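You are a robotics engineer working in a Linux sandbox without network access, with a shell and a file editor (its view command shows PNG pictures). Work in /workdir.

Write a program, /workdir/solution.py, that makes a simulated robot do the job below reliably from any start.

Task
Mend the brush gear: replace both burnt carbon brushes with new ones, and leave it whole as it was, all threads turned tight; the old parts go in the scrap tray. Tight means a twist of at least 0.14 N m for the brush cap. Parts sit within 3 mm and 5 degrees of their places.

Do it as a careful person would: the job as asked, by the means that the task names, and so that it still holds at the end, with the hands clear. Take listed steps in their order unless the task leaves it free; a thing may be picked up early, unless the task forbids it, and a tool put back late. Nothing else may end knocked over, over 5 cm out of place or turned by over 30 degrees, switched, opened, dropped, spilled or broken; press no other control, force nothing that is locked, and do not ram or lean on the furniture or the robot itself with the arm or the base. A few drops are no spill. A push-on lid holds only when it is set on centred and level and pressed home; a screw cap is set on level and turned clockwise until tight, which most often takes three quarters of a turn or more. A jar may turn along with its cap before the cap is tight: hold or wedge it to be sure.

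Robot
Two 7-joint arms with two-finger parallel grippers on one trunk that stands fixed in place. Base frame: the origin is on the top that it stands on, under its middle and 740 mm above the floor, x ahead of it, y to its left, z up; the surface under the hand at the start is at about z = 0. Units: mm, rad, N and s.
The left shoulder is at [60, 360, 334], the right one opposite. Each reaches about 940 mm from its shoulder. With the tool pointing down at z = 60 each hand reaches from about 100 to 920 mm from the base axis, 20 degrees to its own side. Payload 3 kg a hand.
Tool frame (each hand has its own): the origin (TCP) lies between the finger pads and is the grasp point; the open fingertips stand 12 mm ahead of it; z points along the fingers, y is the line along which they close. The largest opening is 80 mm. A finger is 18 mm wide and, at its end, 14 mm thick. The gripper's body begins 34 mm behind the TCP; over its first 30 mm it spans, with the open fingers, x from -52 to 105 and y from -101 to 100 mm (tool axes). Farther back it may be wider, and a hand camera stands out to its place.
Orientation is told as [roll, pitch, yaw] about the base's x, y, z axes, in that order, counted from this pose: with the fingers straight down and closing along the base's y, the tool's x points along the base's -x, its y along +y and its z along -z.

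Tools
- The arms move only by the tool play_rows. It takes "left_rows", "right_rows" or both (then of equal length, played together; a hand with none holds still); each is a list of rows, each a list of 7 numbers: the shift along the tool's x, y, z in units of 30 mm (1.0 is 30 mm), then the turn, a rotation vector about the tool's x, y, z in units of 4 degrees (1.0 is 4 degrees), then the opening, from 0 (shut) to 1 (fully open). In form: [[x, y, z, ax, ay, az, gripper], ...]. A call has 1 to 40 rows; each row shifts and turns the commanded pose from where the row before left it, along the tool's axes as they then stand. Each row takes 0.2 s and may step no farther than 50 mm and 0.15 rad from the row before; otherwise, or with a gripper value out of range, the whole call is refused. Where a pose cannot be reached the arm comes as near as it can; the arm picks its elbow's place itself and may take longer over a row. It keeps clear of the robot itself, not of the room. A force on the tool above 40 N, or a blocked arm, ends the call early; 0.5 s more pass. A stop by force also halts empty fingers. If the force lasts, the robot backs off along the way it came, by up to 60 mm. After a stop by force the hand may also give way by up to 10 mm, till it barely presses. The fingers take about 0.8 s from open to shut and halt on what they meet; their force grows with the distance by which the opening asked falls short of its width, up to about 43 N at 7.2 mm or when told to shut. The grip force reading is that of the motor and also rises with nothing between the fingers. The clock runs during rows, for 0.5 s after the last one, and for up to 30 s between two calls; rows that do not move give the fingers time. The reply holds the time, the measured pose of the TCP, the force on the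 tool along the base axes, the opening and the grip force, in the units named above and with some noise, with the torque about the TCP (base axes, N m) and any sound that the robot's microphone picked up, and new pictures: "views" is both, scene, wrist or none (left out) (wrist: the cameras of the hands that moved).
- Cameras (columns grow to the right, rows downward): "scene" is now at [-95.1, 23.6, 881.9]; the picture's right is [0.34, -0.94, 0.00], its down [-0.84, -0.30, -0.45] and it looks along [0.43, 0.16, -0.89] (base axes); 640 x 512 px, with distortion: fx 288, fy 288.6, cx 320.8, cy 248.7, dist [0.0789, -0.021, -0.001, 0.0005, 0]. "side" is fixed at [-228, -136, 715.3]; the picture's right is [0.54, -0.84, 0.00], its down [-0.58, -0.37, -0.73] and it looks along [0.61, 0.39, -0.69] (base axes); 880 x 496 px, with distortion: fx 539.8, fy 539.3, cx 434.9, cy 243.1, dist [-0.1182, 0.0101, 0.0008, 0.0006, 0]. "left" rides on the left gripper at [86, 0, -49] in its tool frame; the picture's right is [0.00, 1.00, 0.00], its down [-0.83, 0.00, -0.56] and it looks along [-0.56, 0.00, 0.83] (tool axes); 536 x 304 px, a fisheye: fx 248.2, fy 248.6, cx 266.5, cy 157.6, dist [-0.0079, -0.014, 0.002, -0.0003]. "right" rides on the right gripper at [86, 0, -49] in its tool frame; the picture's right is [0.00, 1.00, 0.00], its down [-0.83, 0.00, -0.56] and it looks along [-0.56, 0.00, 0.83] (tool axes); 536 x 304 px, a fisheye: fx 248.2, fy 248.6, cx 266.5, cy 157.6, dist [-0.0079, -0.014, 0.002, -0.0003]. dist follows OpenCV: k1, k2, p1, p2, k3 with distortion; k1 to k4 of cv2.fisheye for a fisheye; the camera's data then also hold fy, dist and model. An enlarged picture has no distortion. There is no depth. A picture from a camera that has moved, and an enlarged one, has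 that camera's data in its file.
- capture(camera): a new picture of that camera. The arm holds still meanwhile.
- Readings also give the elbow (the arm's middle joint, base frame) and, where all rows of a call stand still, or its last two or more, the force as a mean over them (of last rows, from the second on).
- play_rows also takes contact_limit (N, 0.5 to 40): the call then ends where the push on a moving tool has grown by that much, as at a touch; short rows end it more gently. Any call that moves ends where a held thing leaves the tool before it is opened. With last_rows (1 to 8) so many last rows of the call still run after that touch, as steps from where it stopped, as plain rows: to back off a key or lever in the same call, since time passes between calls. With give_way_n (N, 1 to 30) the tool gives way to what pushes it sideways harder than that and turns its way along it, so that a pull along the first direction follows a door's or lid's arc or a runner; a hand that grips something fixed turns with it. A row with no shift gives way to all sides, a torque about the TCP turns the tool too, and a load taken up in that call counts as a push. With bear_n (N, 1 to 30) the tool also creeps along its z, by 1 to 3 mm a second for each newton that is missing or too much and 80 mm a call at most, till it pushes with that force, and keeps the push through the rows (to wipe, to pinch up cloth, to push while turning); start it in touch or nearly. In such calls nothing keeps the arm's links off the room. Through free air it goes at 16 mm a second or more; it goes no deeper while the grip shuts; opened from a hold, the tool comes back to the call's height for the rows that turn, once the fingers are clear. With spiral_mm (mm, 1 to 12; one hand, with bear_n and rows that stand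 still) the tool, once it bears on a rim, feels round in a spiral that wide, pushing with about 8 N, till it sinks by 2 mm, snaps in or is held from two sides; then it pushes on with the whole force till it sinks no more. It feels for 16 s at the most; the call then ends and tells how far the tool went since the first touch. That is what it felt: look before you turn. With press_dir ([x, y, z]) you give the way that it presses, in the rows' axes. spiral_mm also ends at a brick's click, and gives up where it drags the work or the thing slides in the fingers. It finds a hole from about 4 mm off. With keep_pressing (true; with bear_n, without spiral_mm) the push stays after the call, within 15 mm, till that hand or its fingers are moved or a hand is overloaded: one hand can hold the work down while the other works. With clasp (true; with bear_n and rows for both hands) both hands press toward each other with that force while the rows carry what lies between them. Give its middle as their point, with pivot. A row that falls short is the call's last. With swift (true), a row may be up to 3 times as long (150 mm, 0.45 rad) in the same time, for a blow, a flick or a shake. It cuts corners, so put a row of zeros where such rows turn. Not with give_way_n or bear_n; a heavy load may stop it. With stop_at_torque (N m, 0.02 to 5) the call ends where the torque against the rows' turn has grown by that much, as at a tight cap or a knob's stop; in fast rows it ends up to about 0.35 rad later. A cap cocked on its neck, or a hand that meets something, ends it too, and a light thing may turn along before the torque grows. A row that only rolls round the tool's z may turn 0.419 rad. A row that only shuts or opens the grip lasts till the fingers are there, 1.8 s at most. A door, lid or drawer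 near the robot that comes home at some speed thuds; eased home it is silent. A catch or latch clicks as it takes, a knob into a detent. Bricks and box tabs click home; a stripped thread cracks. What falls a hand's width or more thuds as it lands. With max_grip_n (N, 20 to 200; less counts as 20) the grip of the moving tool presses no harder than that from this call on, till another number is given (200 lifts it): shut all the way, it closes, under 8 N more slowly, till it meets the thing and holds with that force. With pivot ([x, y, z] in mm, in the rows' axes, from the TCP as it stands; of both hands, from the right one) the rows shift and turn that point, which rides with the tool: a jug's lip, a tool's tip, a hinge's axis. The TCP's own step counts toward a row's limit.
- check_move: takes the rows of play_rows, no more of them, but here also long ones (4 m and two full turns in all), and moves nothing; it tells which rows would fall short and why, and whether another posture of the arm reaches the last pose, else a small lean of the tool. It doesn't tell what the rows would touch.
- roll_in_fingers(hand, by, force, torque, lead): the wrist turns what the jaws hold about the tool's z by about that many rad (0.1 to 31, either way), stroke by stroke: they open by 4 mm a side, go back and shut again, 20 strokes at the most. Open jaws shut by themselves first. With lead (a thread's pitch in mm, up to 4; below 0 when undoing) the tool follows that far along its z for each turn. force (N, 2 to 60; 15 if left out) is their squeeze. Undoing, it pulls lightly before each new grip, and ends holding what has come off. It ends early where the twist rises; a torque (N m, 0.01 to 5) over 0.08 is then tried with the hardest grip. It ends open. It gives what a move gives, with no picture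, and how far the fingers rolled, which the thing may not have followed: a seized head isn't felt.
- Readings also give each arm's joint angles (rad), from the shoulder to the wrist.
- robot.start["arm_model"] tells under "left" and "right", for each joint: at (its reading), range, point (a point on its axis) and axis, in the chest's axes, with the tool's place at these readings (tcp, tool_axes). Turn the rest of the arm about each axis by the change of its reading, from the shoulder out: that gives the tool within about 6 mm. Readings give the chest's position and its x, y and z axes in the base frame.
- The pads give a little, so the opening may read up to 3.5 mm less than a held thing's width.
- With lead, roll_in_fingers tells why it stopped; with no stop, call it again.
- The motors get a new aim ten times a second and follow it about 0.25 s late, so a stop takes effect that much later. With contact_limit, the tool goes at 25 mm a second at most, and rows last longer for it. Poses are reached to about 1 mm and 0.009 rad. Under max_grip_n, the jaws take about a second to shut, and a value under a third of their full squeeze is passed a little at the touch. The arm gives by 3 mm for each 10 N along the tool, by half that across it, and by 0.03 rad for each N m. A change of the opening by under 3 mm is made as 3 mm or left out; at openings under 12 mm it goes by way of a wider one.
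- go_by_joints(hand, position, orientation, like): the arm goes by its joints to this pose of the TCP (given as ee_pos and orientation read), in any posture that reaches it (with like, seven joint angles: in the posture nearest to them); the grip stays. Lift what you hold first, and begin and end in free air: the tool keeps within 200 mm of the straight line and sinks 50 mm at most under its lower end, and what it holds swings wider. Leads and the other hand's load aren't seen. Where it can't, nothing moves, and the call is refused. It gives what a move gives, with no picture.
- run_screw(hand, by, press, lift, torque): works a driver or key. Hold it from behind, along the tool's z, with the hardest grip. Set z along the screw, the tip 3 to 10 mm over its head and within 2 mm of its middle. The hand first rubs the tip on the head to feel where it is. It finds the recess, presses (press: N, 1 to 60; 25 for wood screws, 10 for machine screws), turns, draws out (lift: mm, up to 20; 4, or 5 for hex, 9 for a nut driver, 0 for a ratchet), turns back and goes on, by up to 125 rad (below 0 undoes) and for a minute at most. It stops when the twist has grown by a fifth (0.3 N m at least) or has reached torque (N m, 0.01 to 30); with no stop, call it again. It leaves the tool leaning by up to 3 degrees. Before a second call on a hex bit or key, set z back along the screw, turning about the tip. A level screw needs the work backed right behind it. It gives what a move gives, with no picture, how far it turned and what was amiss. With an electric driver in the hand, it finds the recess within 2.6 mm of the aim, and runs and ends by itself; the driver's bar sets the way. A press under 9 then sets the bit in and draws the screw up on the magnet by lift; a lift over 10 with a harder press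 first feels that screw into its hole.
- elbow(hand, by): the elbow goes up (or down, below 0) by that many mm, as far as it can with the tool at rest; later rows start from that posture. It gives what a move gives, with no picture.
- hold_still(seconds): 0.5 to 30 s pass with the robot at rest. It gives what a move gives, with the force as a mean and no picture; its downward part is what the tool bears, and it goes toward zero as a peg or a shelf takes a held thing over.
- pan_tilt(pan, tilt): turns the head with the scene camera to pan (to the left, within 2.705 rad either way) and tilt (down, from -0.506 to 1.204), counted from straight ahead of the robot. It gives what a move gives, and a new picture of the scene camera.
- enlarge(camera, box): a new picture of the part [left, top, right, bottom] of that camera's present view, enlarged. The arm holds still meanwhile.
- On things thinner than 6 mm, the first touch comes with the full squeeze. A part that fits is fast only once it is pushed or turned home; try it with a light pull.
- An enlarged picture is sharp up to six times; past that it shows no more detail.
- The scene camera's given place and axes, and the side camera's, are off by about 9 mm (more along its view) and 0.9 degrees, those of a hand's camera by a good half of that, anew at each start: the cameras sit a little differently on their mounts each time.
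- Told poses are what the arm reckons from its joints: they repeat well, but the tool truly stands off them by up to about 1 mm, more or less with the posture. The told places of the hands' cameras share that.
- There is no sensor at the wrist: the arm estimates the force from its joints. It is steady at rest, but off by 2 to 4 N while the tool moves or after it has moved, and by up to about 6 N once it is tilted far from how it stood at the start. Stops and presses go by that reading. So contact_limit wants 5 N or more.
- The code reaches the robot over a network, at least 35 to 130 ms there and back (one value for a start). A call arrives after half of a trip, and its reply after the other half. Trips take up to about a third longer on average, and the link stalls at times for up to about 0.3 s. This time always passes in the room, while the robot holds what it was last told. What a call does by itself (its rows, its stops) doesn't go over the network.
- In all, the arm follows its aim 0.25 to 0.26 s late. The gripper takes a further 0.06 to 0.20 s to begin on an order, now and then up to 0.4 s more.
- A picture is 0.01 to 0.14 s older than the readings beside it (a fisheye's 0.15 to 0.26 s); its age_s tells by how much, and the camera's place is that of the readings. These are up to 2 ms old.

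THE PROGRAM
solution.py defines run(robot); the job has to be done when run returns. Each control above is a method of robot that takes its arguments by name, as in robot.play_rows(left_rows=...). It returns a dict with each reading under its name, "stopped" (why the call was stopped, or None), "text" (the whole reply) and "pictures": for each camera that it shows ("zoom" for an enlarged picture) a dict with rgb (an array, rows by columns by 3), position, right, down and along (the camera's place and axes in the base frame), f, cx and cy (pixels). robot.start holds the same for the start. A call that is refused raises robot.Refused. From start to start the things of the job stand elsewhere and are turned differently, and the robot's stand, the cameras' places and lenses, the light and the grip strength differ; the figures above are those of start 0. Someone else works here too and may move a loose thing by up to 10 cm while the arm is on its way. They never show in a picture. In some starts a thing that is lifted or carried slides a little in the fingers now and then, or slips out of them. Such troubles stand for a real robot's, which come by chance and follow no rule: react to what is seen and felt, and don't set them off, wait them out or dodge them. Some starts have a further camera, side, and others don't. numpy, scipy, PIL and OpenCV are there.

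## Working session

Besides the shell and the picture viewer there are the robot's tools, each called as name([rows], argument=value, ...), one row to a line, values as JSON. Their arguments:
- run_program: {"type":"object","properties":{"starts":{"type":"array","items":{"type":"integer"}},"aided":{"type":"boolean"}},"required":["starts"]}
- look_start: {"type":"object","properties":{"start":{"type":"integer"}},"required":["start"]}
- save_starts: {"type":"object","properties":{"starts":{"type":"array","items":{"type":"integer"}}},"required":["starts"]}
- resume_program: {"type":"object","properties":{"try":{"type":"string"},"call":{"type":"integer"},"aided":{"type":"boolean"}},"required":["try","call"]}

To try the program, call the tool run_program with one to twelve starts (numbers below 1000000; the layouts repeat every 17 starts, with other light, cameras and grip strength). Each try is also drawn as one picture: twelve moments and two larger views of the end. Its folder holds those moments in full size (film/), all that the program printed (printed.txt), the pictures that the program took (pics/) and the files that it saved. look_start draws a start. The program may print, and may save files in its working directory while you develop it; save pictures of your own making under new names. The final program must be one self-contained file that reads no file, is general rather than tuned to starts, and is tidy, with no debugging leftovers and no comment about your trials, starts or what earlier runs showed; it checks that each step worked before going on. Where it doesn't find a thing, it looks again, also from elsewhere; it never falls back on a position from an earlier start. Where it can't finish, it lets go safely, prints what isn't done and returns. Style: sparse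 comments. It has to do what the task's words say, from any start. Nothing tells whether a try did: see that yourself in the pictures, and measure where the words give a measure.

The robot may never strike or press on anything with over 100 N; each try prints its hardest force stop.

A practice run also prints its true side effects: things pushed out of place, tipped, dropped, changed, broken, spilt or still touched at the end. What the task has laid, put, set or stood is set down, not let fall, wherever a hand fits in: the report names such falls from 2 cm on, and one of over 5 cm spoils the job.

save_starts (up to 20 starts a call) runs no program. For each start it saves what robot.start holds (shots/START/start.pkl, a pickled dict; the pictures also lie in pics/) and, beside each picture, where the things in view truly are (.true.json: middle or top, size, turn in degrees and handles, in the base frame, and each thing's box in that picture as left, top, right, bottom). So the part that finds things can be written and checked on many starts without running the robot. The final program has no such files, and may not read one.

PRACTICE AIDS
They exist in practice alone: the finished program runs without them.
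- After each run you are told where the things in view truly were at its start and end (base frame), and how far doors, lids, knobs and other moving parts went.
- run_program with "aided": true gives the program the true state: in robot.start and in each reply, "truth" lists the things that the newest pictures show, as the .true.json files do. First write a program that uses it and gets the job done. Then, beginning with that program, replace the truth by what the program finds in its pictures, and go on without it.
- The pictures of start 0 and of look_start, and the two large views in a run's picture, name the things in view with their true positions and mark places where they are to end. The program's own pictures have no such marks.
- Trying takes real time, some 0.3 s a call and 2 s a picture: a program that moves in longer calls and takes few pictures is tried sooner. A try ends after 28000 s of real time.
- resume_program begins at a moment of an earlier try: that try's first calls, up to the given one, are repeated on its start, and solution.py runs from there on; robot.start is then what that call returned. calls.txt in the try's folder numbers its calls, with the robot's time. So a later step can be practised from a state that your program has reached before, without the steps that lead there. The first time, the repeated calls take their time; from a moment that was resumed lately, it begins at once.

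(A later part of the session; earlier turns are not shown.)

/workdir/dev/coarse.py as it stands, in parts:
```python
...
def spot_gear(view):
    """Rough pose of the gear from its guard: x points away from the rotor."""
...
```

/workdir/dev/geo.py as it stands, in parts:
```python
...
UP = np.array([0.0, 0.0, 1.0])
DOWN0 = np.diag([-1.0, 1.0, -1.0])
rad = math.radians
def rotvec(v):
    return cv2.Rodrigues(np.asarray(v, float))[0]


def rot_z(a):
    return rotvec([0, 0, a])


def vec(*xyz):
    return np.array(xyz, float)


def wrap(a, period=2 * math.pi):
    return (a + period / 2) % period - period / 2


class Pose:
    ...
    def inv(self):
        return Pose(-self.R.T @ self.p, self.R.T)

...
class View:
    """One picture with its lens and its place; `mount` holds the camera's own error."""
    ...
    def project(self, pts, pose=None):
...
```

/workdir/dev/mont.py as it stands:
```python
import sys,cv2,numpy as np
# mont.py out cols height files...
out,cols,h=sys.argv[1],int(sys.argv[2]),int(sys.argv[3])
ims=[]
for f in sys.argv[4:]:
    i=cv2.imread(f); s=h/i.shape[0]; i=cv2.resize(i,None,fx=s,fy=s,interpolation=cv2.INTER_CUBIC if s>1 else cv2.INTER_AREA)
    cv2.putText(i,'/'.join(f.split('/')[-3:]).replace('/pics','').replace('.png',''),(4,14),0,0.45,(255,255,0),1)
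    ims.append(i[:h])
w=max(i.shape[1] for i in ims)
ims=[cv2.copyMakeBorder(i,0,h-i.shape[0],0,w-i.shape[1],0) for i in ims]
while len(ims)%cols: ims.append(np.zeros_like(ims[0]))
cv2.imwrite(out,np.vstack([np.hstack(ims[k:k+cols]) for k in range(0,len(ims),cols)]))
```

View /workdir/tmp/m.png

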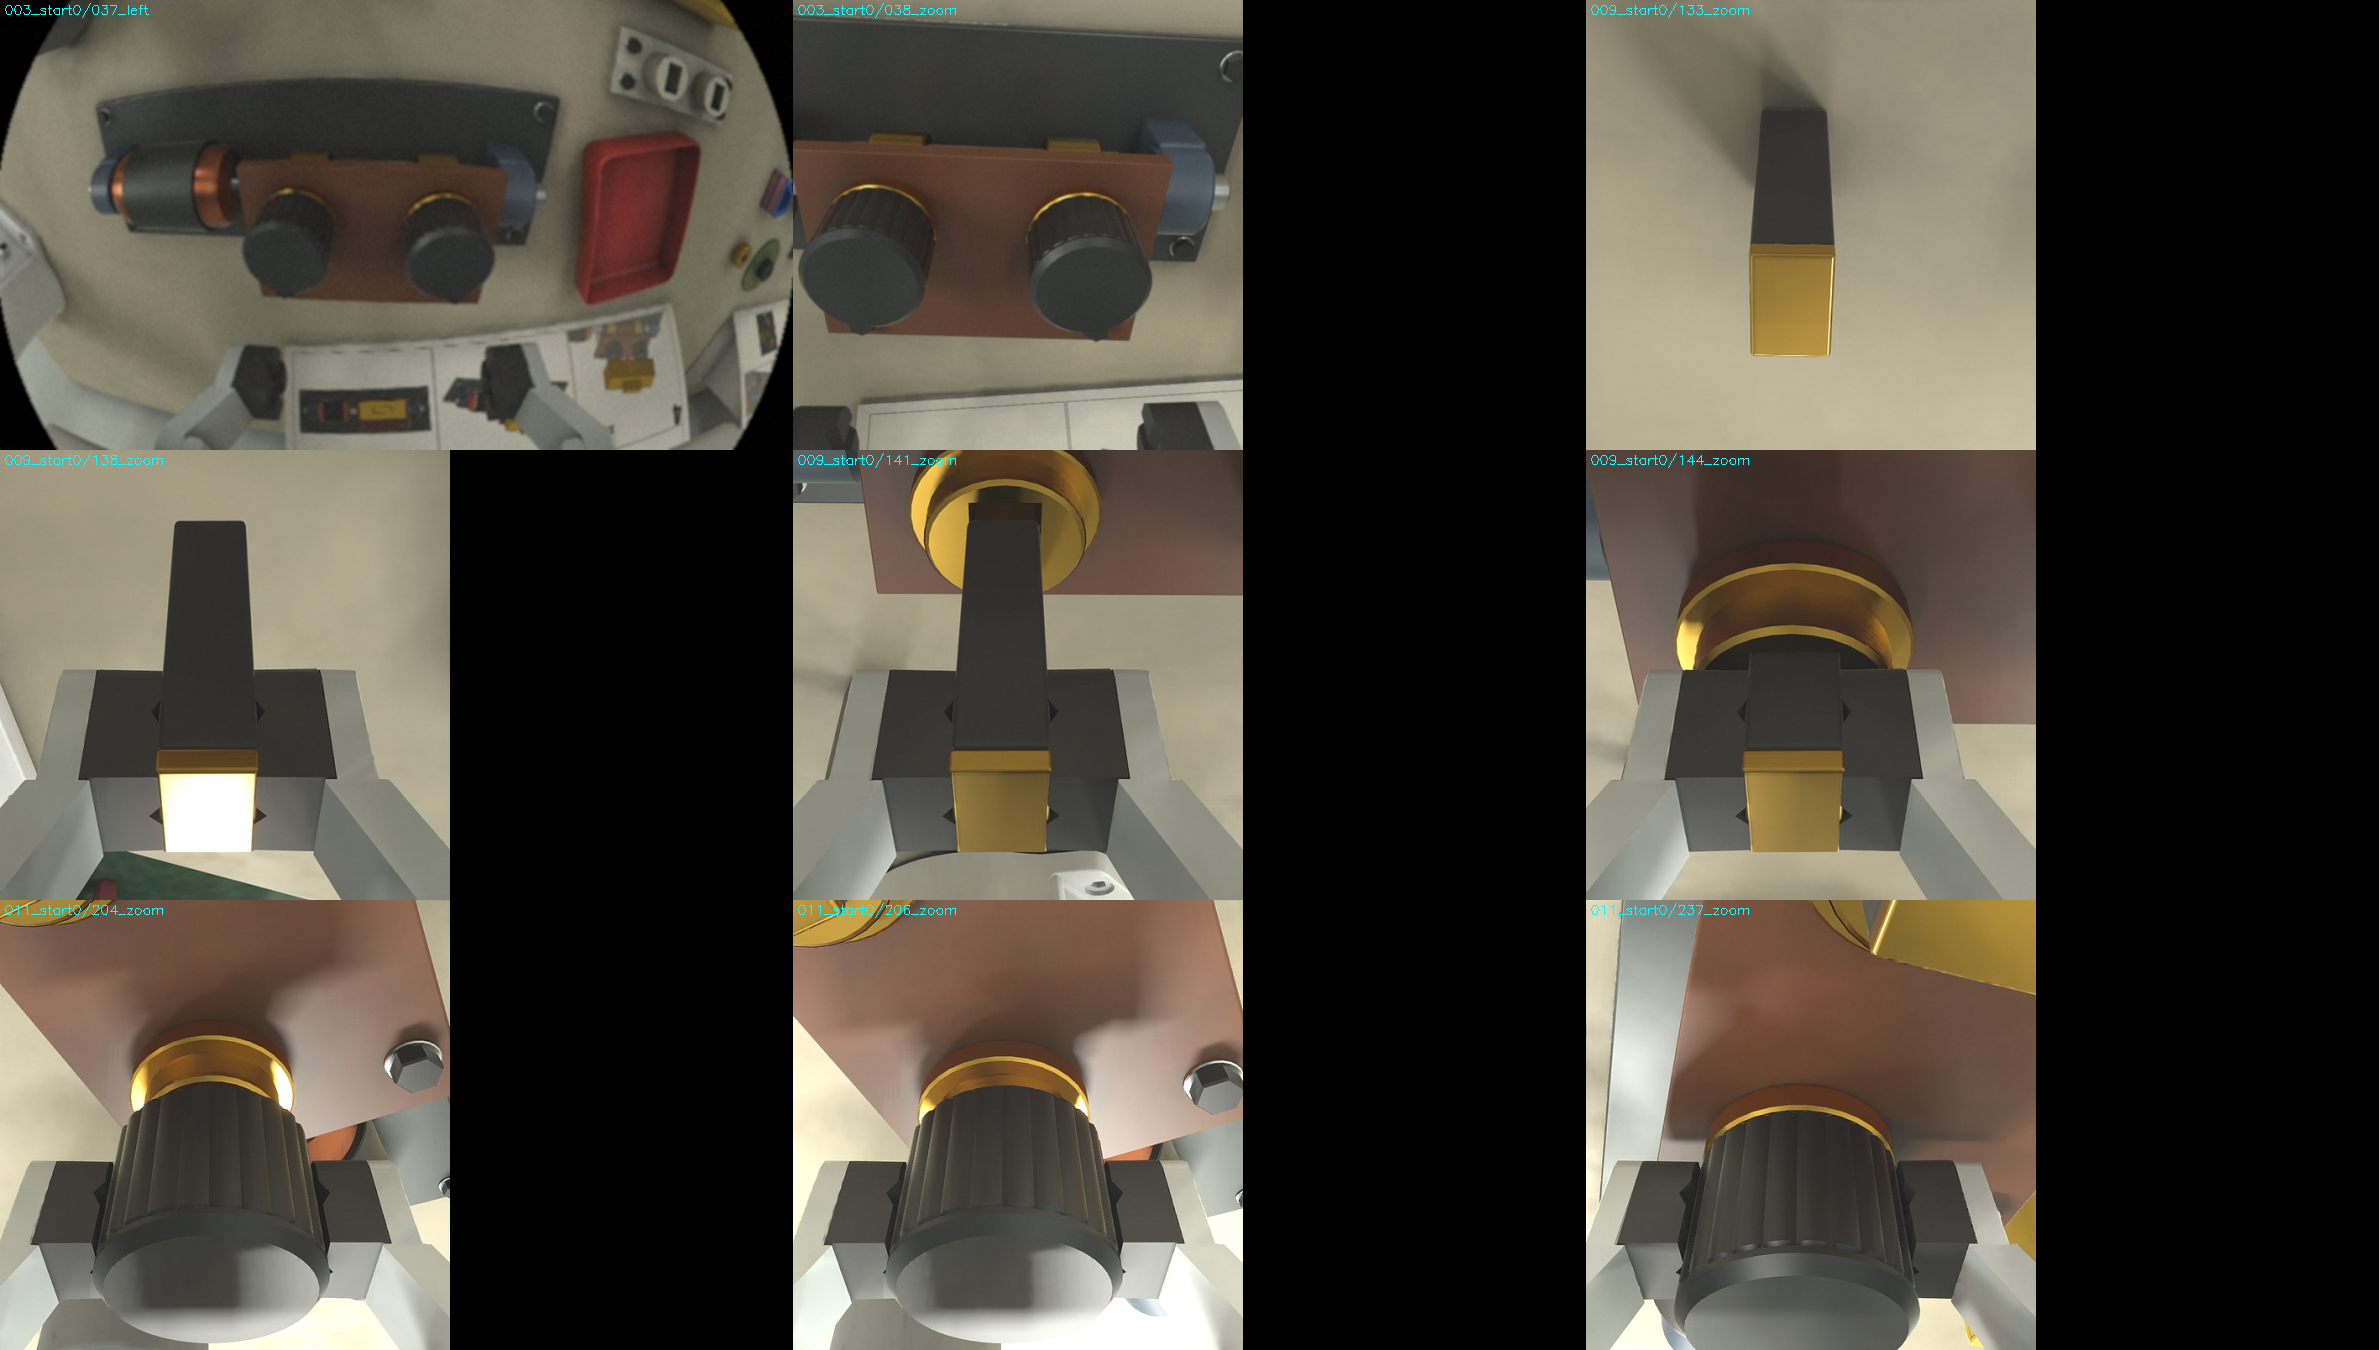

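```bash
cd /workdir; python dev/mont.py tmp/m.png 4 512 $(for s in 18 19 20 25 28 29 31 32; do ls runs/012_start$s/pics/*_zoom.png | sed -n 1p; done)
```

```text
(no output)
```

View /workdir/tmp/m.png

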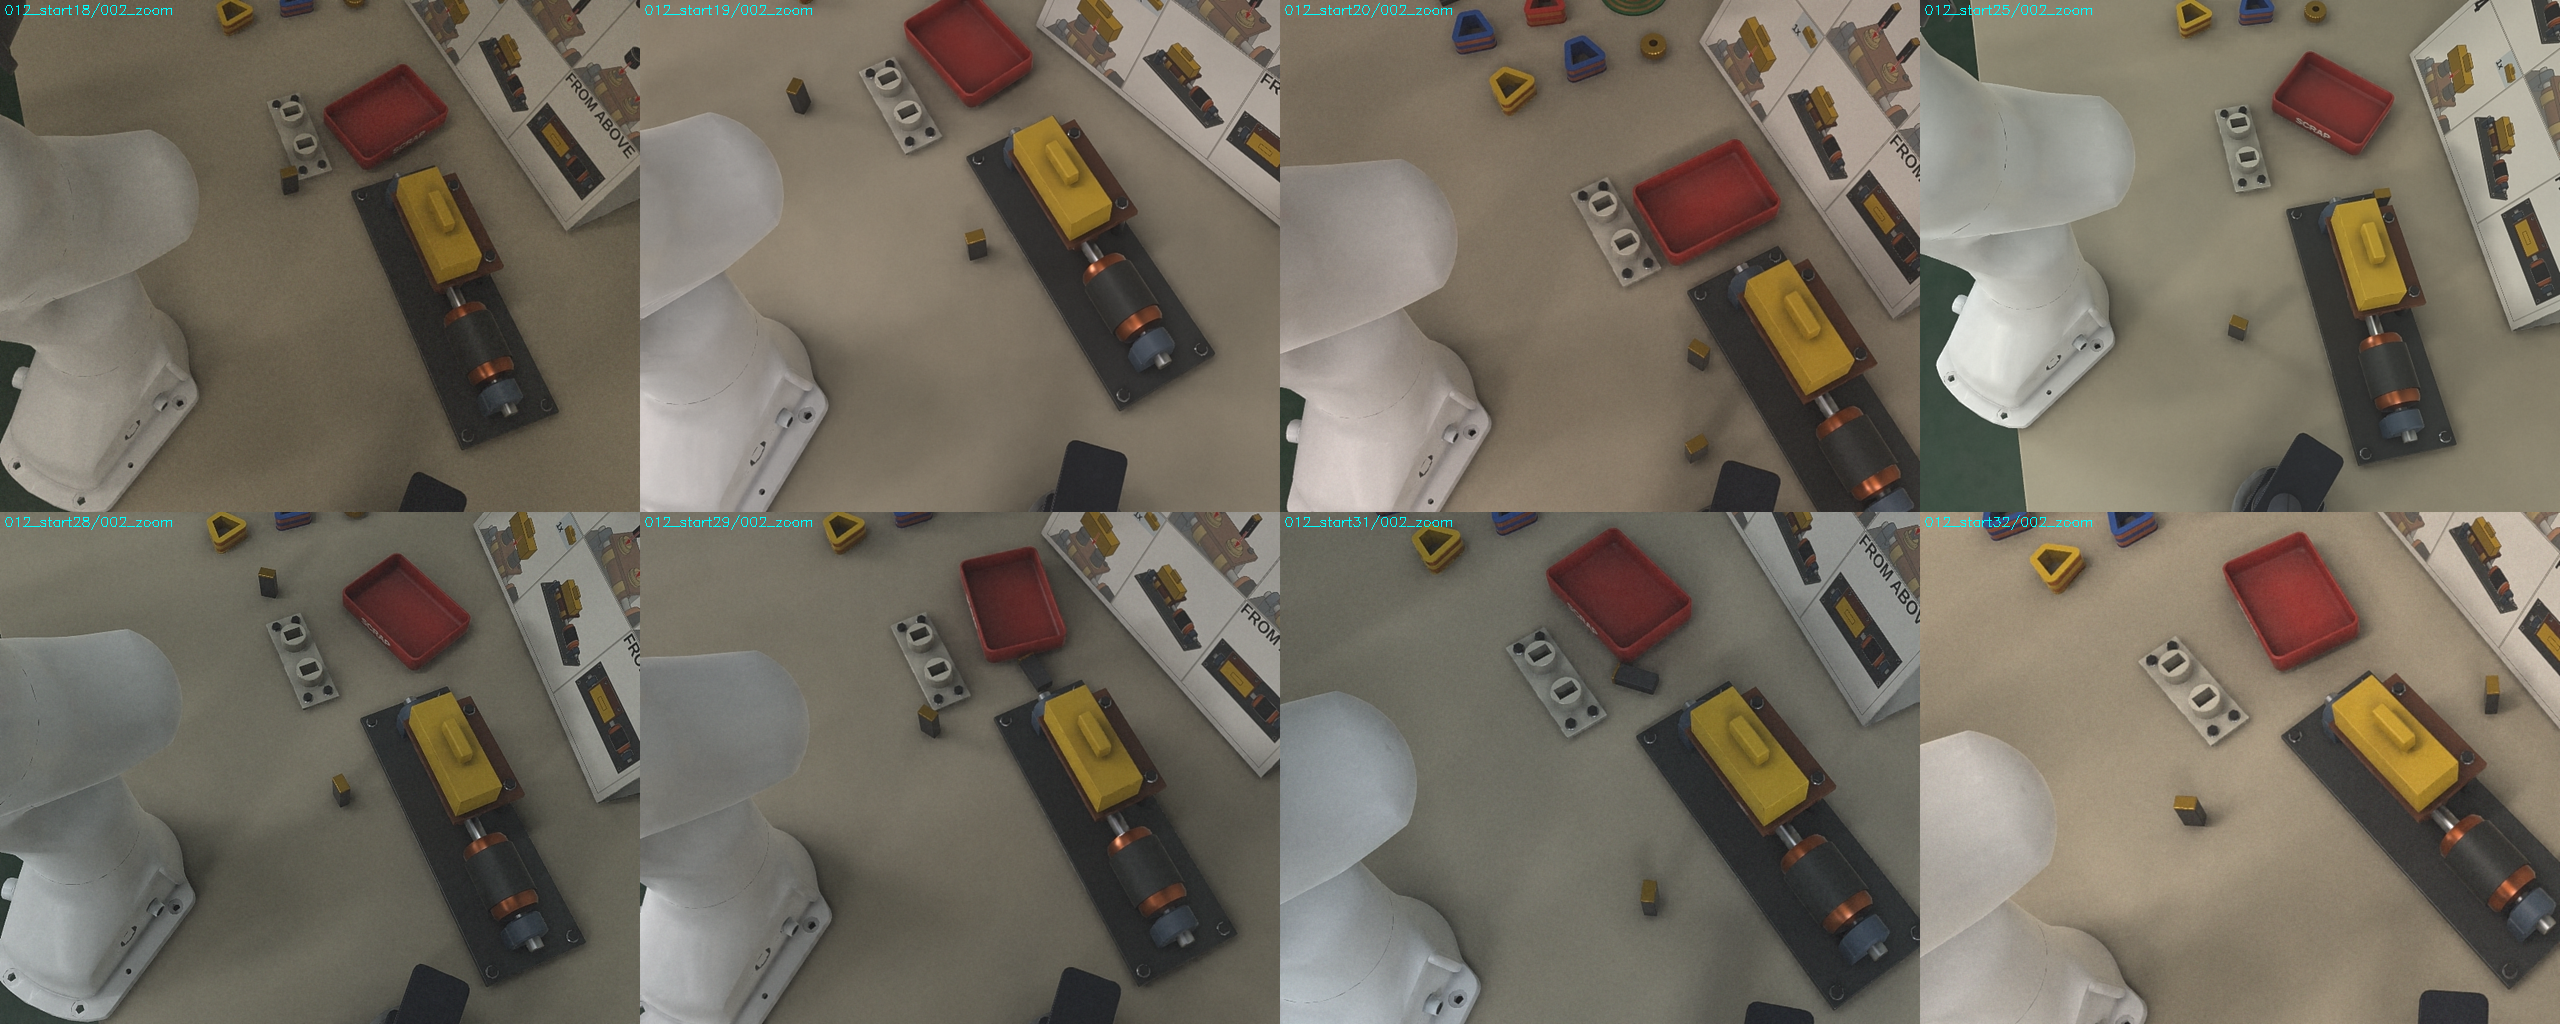

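```bash
cd /workdir; grep -l check_move dev/e*.py; grep -h -i "fall short\|would" runs/*/printed.txt | cut -c1-420 | sort | uniq | head -12; python - <<'E'
import pickle
s=pickle.load(open('shots/0/start.pkl','rb'))
print([k for k in s])
print(s['arm_model']['right'])
for i in range(17):
    s=pickle.load(open(f'shots/{i}/start.pkl','rb'))
    print(i,s['left_ee_pos'],s['left_orientation'],s['right_ee_pos'],s['right_orientation'],s['head pan, tilt'], s['chest position'])
E
```

```text
dev/e3.py
{'stopped': None, 'text': "left hand would fall short: row 2, 3, 4 (row 2: the arm would meet the robot's body; short by 11.0 mm and 0.0 rad; another posture of the arm reaches the last pose)", 'left hand would fall short': "row 2, 3, 4 (row 2: the arm would meet the robot's body; short by 11.0 mm and 0.0 rad; another posture of the arm reaches the last pose)", 'truth': [{'name': 'new carbon brush', 'centre': [179.0,
['stopped', 'text', 'time', 'left_ee_pos', 'left_orientation', 'left_force', 'left_wrist_torque', 'left_width', 'left_gripper_force', 'left_joint angles', 'left_elbow', 'right_ee_pos', 'right_orientation', 'right_force', 'right_wrist_torque', 'right_width', 'right_gripper_force', 'right_joint angles', 'right_elbow', 'chest position', 'chest axes', 'head pan, tilt', 'pictures', 'arm_model']
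{'at': [0.54542, 0.28135, 0.10263, 1.7291, -0.03107, 1.13254, 0.65712], 'range': [[-2.86234, 2.86234], [-1.72788, 1.72788], [-2.86234, 2.86234], [0.10472, 3.03687], [-2.86234, 2.86234], [-0.57596, 3.12414], [-3.64774, 2.07694]], 'point': [[60.0, -360.0, 0.0], [60.0, -360.0, 0.0], [135.0, -314.5, 303.6], [198.0, -266.4, 280.8], [502.5, -34.5, 192.7], [502.5, -34.5, 192.7], [572.2, 19.3, 85.7]], 'axis': [[0.0, 0.0, 1.0], [-0.5188, 0.8549, 0.0], [0.2373, 0.144, 0.9607], [-0.6003, 0.7993, 0.0285], [0.7168, 0.5534, -0.4241], [-0.611, 0.7916, 0.0003], [0.0001, 0.0005, -1.0]], 'slides': [False, False, False, False, False, False, False], 'tcp': [572.2, 19.3, -14.3], 'tool_axes': [[-1.0, -0.0003, -0.0001], [-0.0003, 1.0, 0.0005], [0.0001, 0.0005, -1.0]]}
0 [461.7, 394.8, 331.9] [0.0, 0.0, 0.0] [572.2, 19.2, 319.8] [0.0, 0.0, 0.0] [0.349, 1.098] [0.2, 0.0, 334.1]
1 [428.1, 552.6, 343.9] [0.0, 0.0, 0.0] [597.4, -15.4, 310.6] [0.0, 0.0, 0.0] [0.36, 1.026] [0.1, 0.1, 334.0]
2 [484.0, 465.4, 318.5] [0.0, 0.0, 0.0] [618.9, -19.2, 412.5] [0.0, 0.0, 0.0] [0.51, 1.045] [0.1, -0.0, 333.9]
3 [576.5, 308.9, 383.3] [0.0, 0.0, 0.0] [446.2, -190.7, 311.1] [0.0, 0.0, 0.0] [0.129, 1.182] [-0.1, 0.0, 334.1]
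4 [405.2, 497.5, 419.2] [0.0, 0.0, 0.0] [484.3, 15.0, 383.7] [0.0, 0.0, 0.002] [0.14, 1.07] [0.1, 0.1, 333.8]
5 [412.5, 344.0, 388.5] [0.0, 0.002, 0.0] [582.6, -103.5, 416.1] [0.0, 0.0, 0.0] [0.227, 1.131] [0.2, -0.1, 334.1]
6 [423.3, 445.6, 400.9] [0.0, 0.0, 0.0] [602.8, -42.3, 408.5] [0.001, 0.002, 0.0] [0.307, 1.084] [-0.0, -0.1, 334.0]
7 [453.9, 326.2, 325.9] [-0.002, 0.005, 0.0] [484.2, -23.1, 336.1] [0.0, 0.0, 0.0] [0.449, 1.087] [-0.0, 0.1, 333.9]
8 [439.2, 357.8, 367.2] [0.0, 0.0, 0.0] [540.7, -24.6, 335.0] [0.0, 0.0, 0.0] [0.225, 1.077] [-0.1, -0.1, 333.9]
9 [493.1, 456.1, 308.8] [0.0, 0.002, 0.002] [618.9, 3.8, 367.5] [0.0, 0.0, 0.0] [0.291, 1.047] [-0.0, -0.2, 333.9]
10 [434.9, 352.6, 345.1] [0.0, 0.0, 0.0] [608.5, -57.4, 344.9] [0.0, 0.0, -0.005] [0.293, 1.059] [-0.1, 0.0, 333.8]
11 [409.5, 381.7, 364.3] [-0.002, 0.0, -0.002] [480.4, -66.1, 403.5] [0.0, 0.0, 0.001] [0.164, 1.07] [-0.1, -0.3, 334.2]
12 [512.3, 434.9, 325.8] [0.0, 0.0, 0.0] [598.3, -28.0, 353.9] [0.0, 0.0, 0.0] [0.187, 1.054] [-0.1, -0.0, 334.0]
13 [441.6, 506.3, 386.3] [0.0, 0.0, 0.0] [562.6, -9.9, 316.7] [0.0, 0.0, 0.0] [0.66, 1.082] [-0.2, 0.0, 334.1]
14 [444.3, 437.5, 362.8] [-0.002, -0.001, 0.002] [481.9, -53.5, 389.1] [0.0, 0.0, 0.002] [0.424, 1.091] [-0.0, 0.1, 333.9]
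15 [482.0, 443.8, 347.2] [-0.001, 0.0, 0.002] [482.1, -54.9, 381.1] [0.0, 0.0, 0.0] [0.119, 1.073] [0.0, -0.1, 334.1]
16 [472.7, 382.7, 316.1] [0.0, 0.0, 0.0] [480.6, -62.4, 332.3] [-0.002, 0.002, 0.002] [0.51, 0.951] [-0.2, -0.2, 334.0]
```

```bash
cd /workdir; cat > dev/arm.py <<'E'


class Trouble(Exception):
    pass


def tool(goal):
    """Tool pose of a goal [x, y, z, yaw, pitch]; a positive pitch raises the camera's side."""
    return Pose(goal[:3], rot_z(goal[3]) @ rotvec([0, goal[4], 0]) @ DOWN0)


def shifted(goal, shift):
    return np.r_[goal[:3] + shift, goal[3:]]


def backed(goal, by):
    return shifted(goal, -by * tool(goal).R[:, 2])


class Arm:
    def __init__(self, robot, side):
        self.robot, self.side = robot, side
        model = robot.start["arm_model"][side]
        self.shoulder = vec(*model["point"][0][:2])
        self.roll_range = model["range"][6]
        self.mount = np.zeros(6)
        self.read(robot.start)
        self.axes = self.at.R
        self.opening = 0.0 if robot.start[side + "_gripper_force"] > 10 else min(self.width, 80.0)

    def read(self, reply):
        turn = Rotation.from_euler("xyz", reply[self.side + "_orientation"]).as_matrix()
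        self.at = Pose(reply[self.side + "_ee_pos"], turn @ DOWN0)
        self.width = reply[self.side + "_width"]
        self.force = vec(*reply[self.side + "_force"])
        self.torque = vec(*reply[self.side + "_wrist_torque"])
        self.joints = reply[self.side + "_joint angles"]
        self.reply = reply
        return reply

    def heading(self, p):
        return math.atan2(p[1] - self.shoulder[1], p[0] - self.shoulder[0])

    def mid_yaw(self, p):
        return self.heading(p) - np.mean(self.roll_range)

    def goal(self, p, yaw, pitch=0.0):
        mid = self.mid_yaw(p)
        return np.r_[p, mid + wrap(yaw - mid), pitch]

    def roll_margin(self, goal):
        return np.ptp(self.roll_range) / 2 - abs(goal[3] - self.mid_yaw(goal))

    @property
    def here(self):
        R = self.axes @ DOWN0
        near = self.heading(self.at.p) - self.joints[6]
        yaw = near + wrap(math.atan2(-R[0, 1], R[1, 1]) - near)
        return np.r_[self.at.p, yaw, math.atan2(-R[2, 0], R[2, 2])]

    def rows(self, goals, step=45.0, turn=0.14):
        rows, last, pose = [], self.here, Pose(self.at.p, self.axes)
        for goal in goals:
            d = goal - last
            count = math.ceil(max(np.linalg.norm(d[:3]) / step, np.hypot(*d[3:]) / turn, 1e-6))
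            for i in range(1, count + 1):
                nxt = tool(last + d * i / count)
                hop = pose.inv() * nxt
                spin = Rotation.from_matrix(hop.R).as_rotvec()
                rows.append([*(hop.p / 30), *(spin / rad(4)), self.opening / 80])
                pose = nxt
            last = goal
        return rows

    def play(self, rows, **options):
        """Plays rows; returns why they were stopped, or None."""
        rows = np.array(rows, float).tolist()
        for i in range(0, len(rows), 40):
            part = rows[i:i + 40]
            stopped = self.read(self.robot.play_rows(**{self.side + "_rows": part}, **options))["stopped"]
            trace(self, part, options)
            for row in part:
                self.axes = self.axes @ rotvec(vec(*row[3:6]) * rad(4))
            off = Rotation.from_matrix(self.axes.T @ self.at.R).magnitude()
            if off > 0.03 or "now the measured one" in self.reply["text"]:
                self.axes = self.at.R
            if stopped:
                return stopped
        return None

    def can(self, *goals):
        if min(self.roll_margin(g) for g in goals) < -0.3:
            return False
        rows = np.array(self.rows(goals, 150.0, 0.7)).tolist()
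        try:
            reply = self.robot.check_move(**{self.side + "_rows": rows})
        except self.robot.Refused:
            return False
        self.why = reply["text"]
        return self.side + " hand would fall short" not in reply

    def go(self, *goals, step=45.0, **options):
        return self.play(self.rows(goals, step), **options)

    def reach(self, *goals, within=2.5):
        """Goes through free air and makes sure that it has arrived."""
        self.go(*goals)
        for _ in range(3):
            if np.linalg.norm(self.at.p - goals[-1][:3]) <= within and abs(self.here - goals[-1])[3:].max() < 0.02:
                return
            self.go(goals[-1])
        if np.linalg.norm(self.at.p - goals[-1][:3]) > max(within, 4):
            raise Trouble("the arm cannot get to where it is needed")

    def still(self, count=1):
        return [[0, 0, 0, 0, 0, 0, self.opening / 80]] * count

    def grip(self, opening, **options):
        self.opening = opening
        return self.play(self.still(), **options)

    def roll_rows(self, angle, lead=0.0, rate=0.41):
        count = math.ceil(abs(angle) / rate)
        return [[0, 0, lead * angle / (2 * math.pi) / count / 30, 0, 0, angle / count / rad(4), self.opening / 80]] * count

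    def picture(self):
        return View(self.robot.capture(camera=self.side)["pictures"][self.side], self.mount)

    def zoom(self, box):
        reply = self.robot.enlarge(camera=self.side, box=[int(round(b)) for b in box])
        return View(reply["pictures"]["zoom"], self.mount)
E
cat > dev/dbg.py <<'E'


np.set_printoptions(suppress=True, precision=2, linewidth=200)
VERBOSE = True


def extra(rep):
    t = rep['text'].split('\n')
    return [l for l in t if not l.startswith(('left_', 'right_', 'chest', 'head', 'time', 'stops so far', 'right joints', 'left joints'))]


def trace(arm, rows, options):
    if VERBOSE:
        h = arm.here
        err = Rotation.from_matrix(arm.at.R).as_rotvec()
        print(f"  t{arm.reply['time']:.1f} n{len(rows)} p{arm.at.p.round(1)} y{math.degrees(h[3]):.1f} w{arm.width} f{arm.force} tq{arm.torque}", options or '', *extra(arm.reply))


def truth(rep, name):
    return [t for t in rep.get('truth', []) if t['name'] == name]


def show(rep, key='brush'):
    for t in rep.get('truth', []):
        if key in t['name'] and 'centre' in t: print('   T', t['name'], t['centre'], t['yaw'], t['tilt'])
E
cat > dev/e11.py <<'E'


def run(robot):
    global VERBOSE
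    VERBOSE = False
    L = Arm(robot, 'left'); A = Arm(robot, 'right')
    G = spot_gear(View(robot.start['pictures']['scene']))
    tg = truth(robot.start, 'brush guard')[0]
    arc = [np.r_[L.shoulder + 480 * vec(math.cos(a), math.sin(a)), 480, a, 0] for a in np.radians([30, 70, 110, 150])]
    print('left', L.can(*arc), L.why)
    L.reach(*arc)
    print(L.reply['left_elbow'], L.joints)
    v = View(robot.start['pictures']['scene'])
    px = v.project(np.array([[60, -100, 0], [100, 480, 0], [560, 480, 0], [560, 100, 0], [400, -100, 0.]]))
    box = [int(max(0, px[:, 0].min())), int(max(0, px[:, 1].min())), int(px[:, 0].max()), int(px[:, 1].max())]
    robot.enlarge(camera='scene', box=box)
    A.reach(shifted(A.here, UP * max(0, 340 - A.at.p[2])))
    def shot(u, vv, z, yaw):
        g = A.goal(G([u, vv, z]), G.yaw + rad(yaw))
        ok = A.can(g)
        if not ok: print('no', u, vv, z, yaw, A.why); return
        A.reach(g)
        A.picture(); A.zoom([116, 2, 416, 302])
        print(u, vv, z, yaw, (A.at.p - g[:3]).round(1), Rotation.from_matrix(A.at.R @ tool(g).R.T).as_rotvec() * 1000)
    shot(-30, 80, 320, -80)
    shot(-50, 0, 230, 0)
    shot(0, -50, 250, 90)
    shot(40, 0, 230, 180)
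    if tg['centre'][0] == 290 and robot.start['head pan, tilt'][0] == 0.349:
        for pan in (1.2, 2.2):
            robot.pan_tilt(pan=pan, tilt=0.8)
        VERBOSE = True
        c = vec(290, 63.6, 0)
        top = A.goal(c + UP * 129, rad(45))
        A.opening = 40
        A.reach(shifted(top, UP * 70)); A.zoom([166, 60, 366, 260])
        A.reach(top); A.grip(0); A.zoom([116, 2, 416, 302])
        A.go(shifted(top, UP * 10), step=2)
        A.go(shifted(top, UP * 60)); A.zoom([116, 2, 416, 302]); show(A.reply, 'guard')
        for dx, dy in ((0, 0), (1.5, 1.5), (-1.5, 1.5)):
            at = shifted(top, vec(dx, dy, 0))
            A.reach(shifted(at, UP * 40)); A.reach(shifted(at, UP * 12))
            A.play(A.still(8), bear_n=4); show(A.reply, 'guard')
            A.play(A.still(8), bear_n=15); show(A.reply, 'guard')
            A.play(A.still(8), bear_n=30); show(A.reply, 'guard')
            A.go(shifted(A.here, UP * 9), step=2)
            A.go(shifted(top, UP * 6), step=1.5); show(A.reply, 'guard')
        A.reach(shifted(top, UP * 12))
        A.play(A.still(12), bear_n=25); A.grip(40); A.reach(shifted(top, UP * 80)); A.picture()
E
cat dev/geo.py dev/coarse.py dev/arm.py dev/dbg.py dev/e11.py > solution.py; python -c "import solution"
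```

```text
(no output)
```

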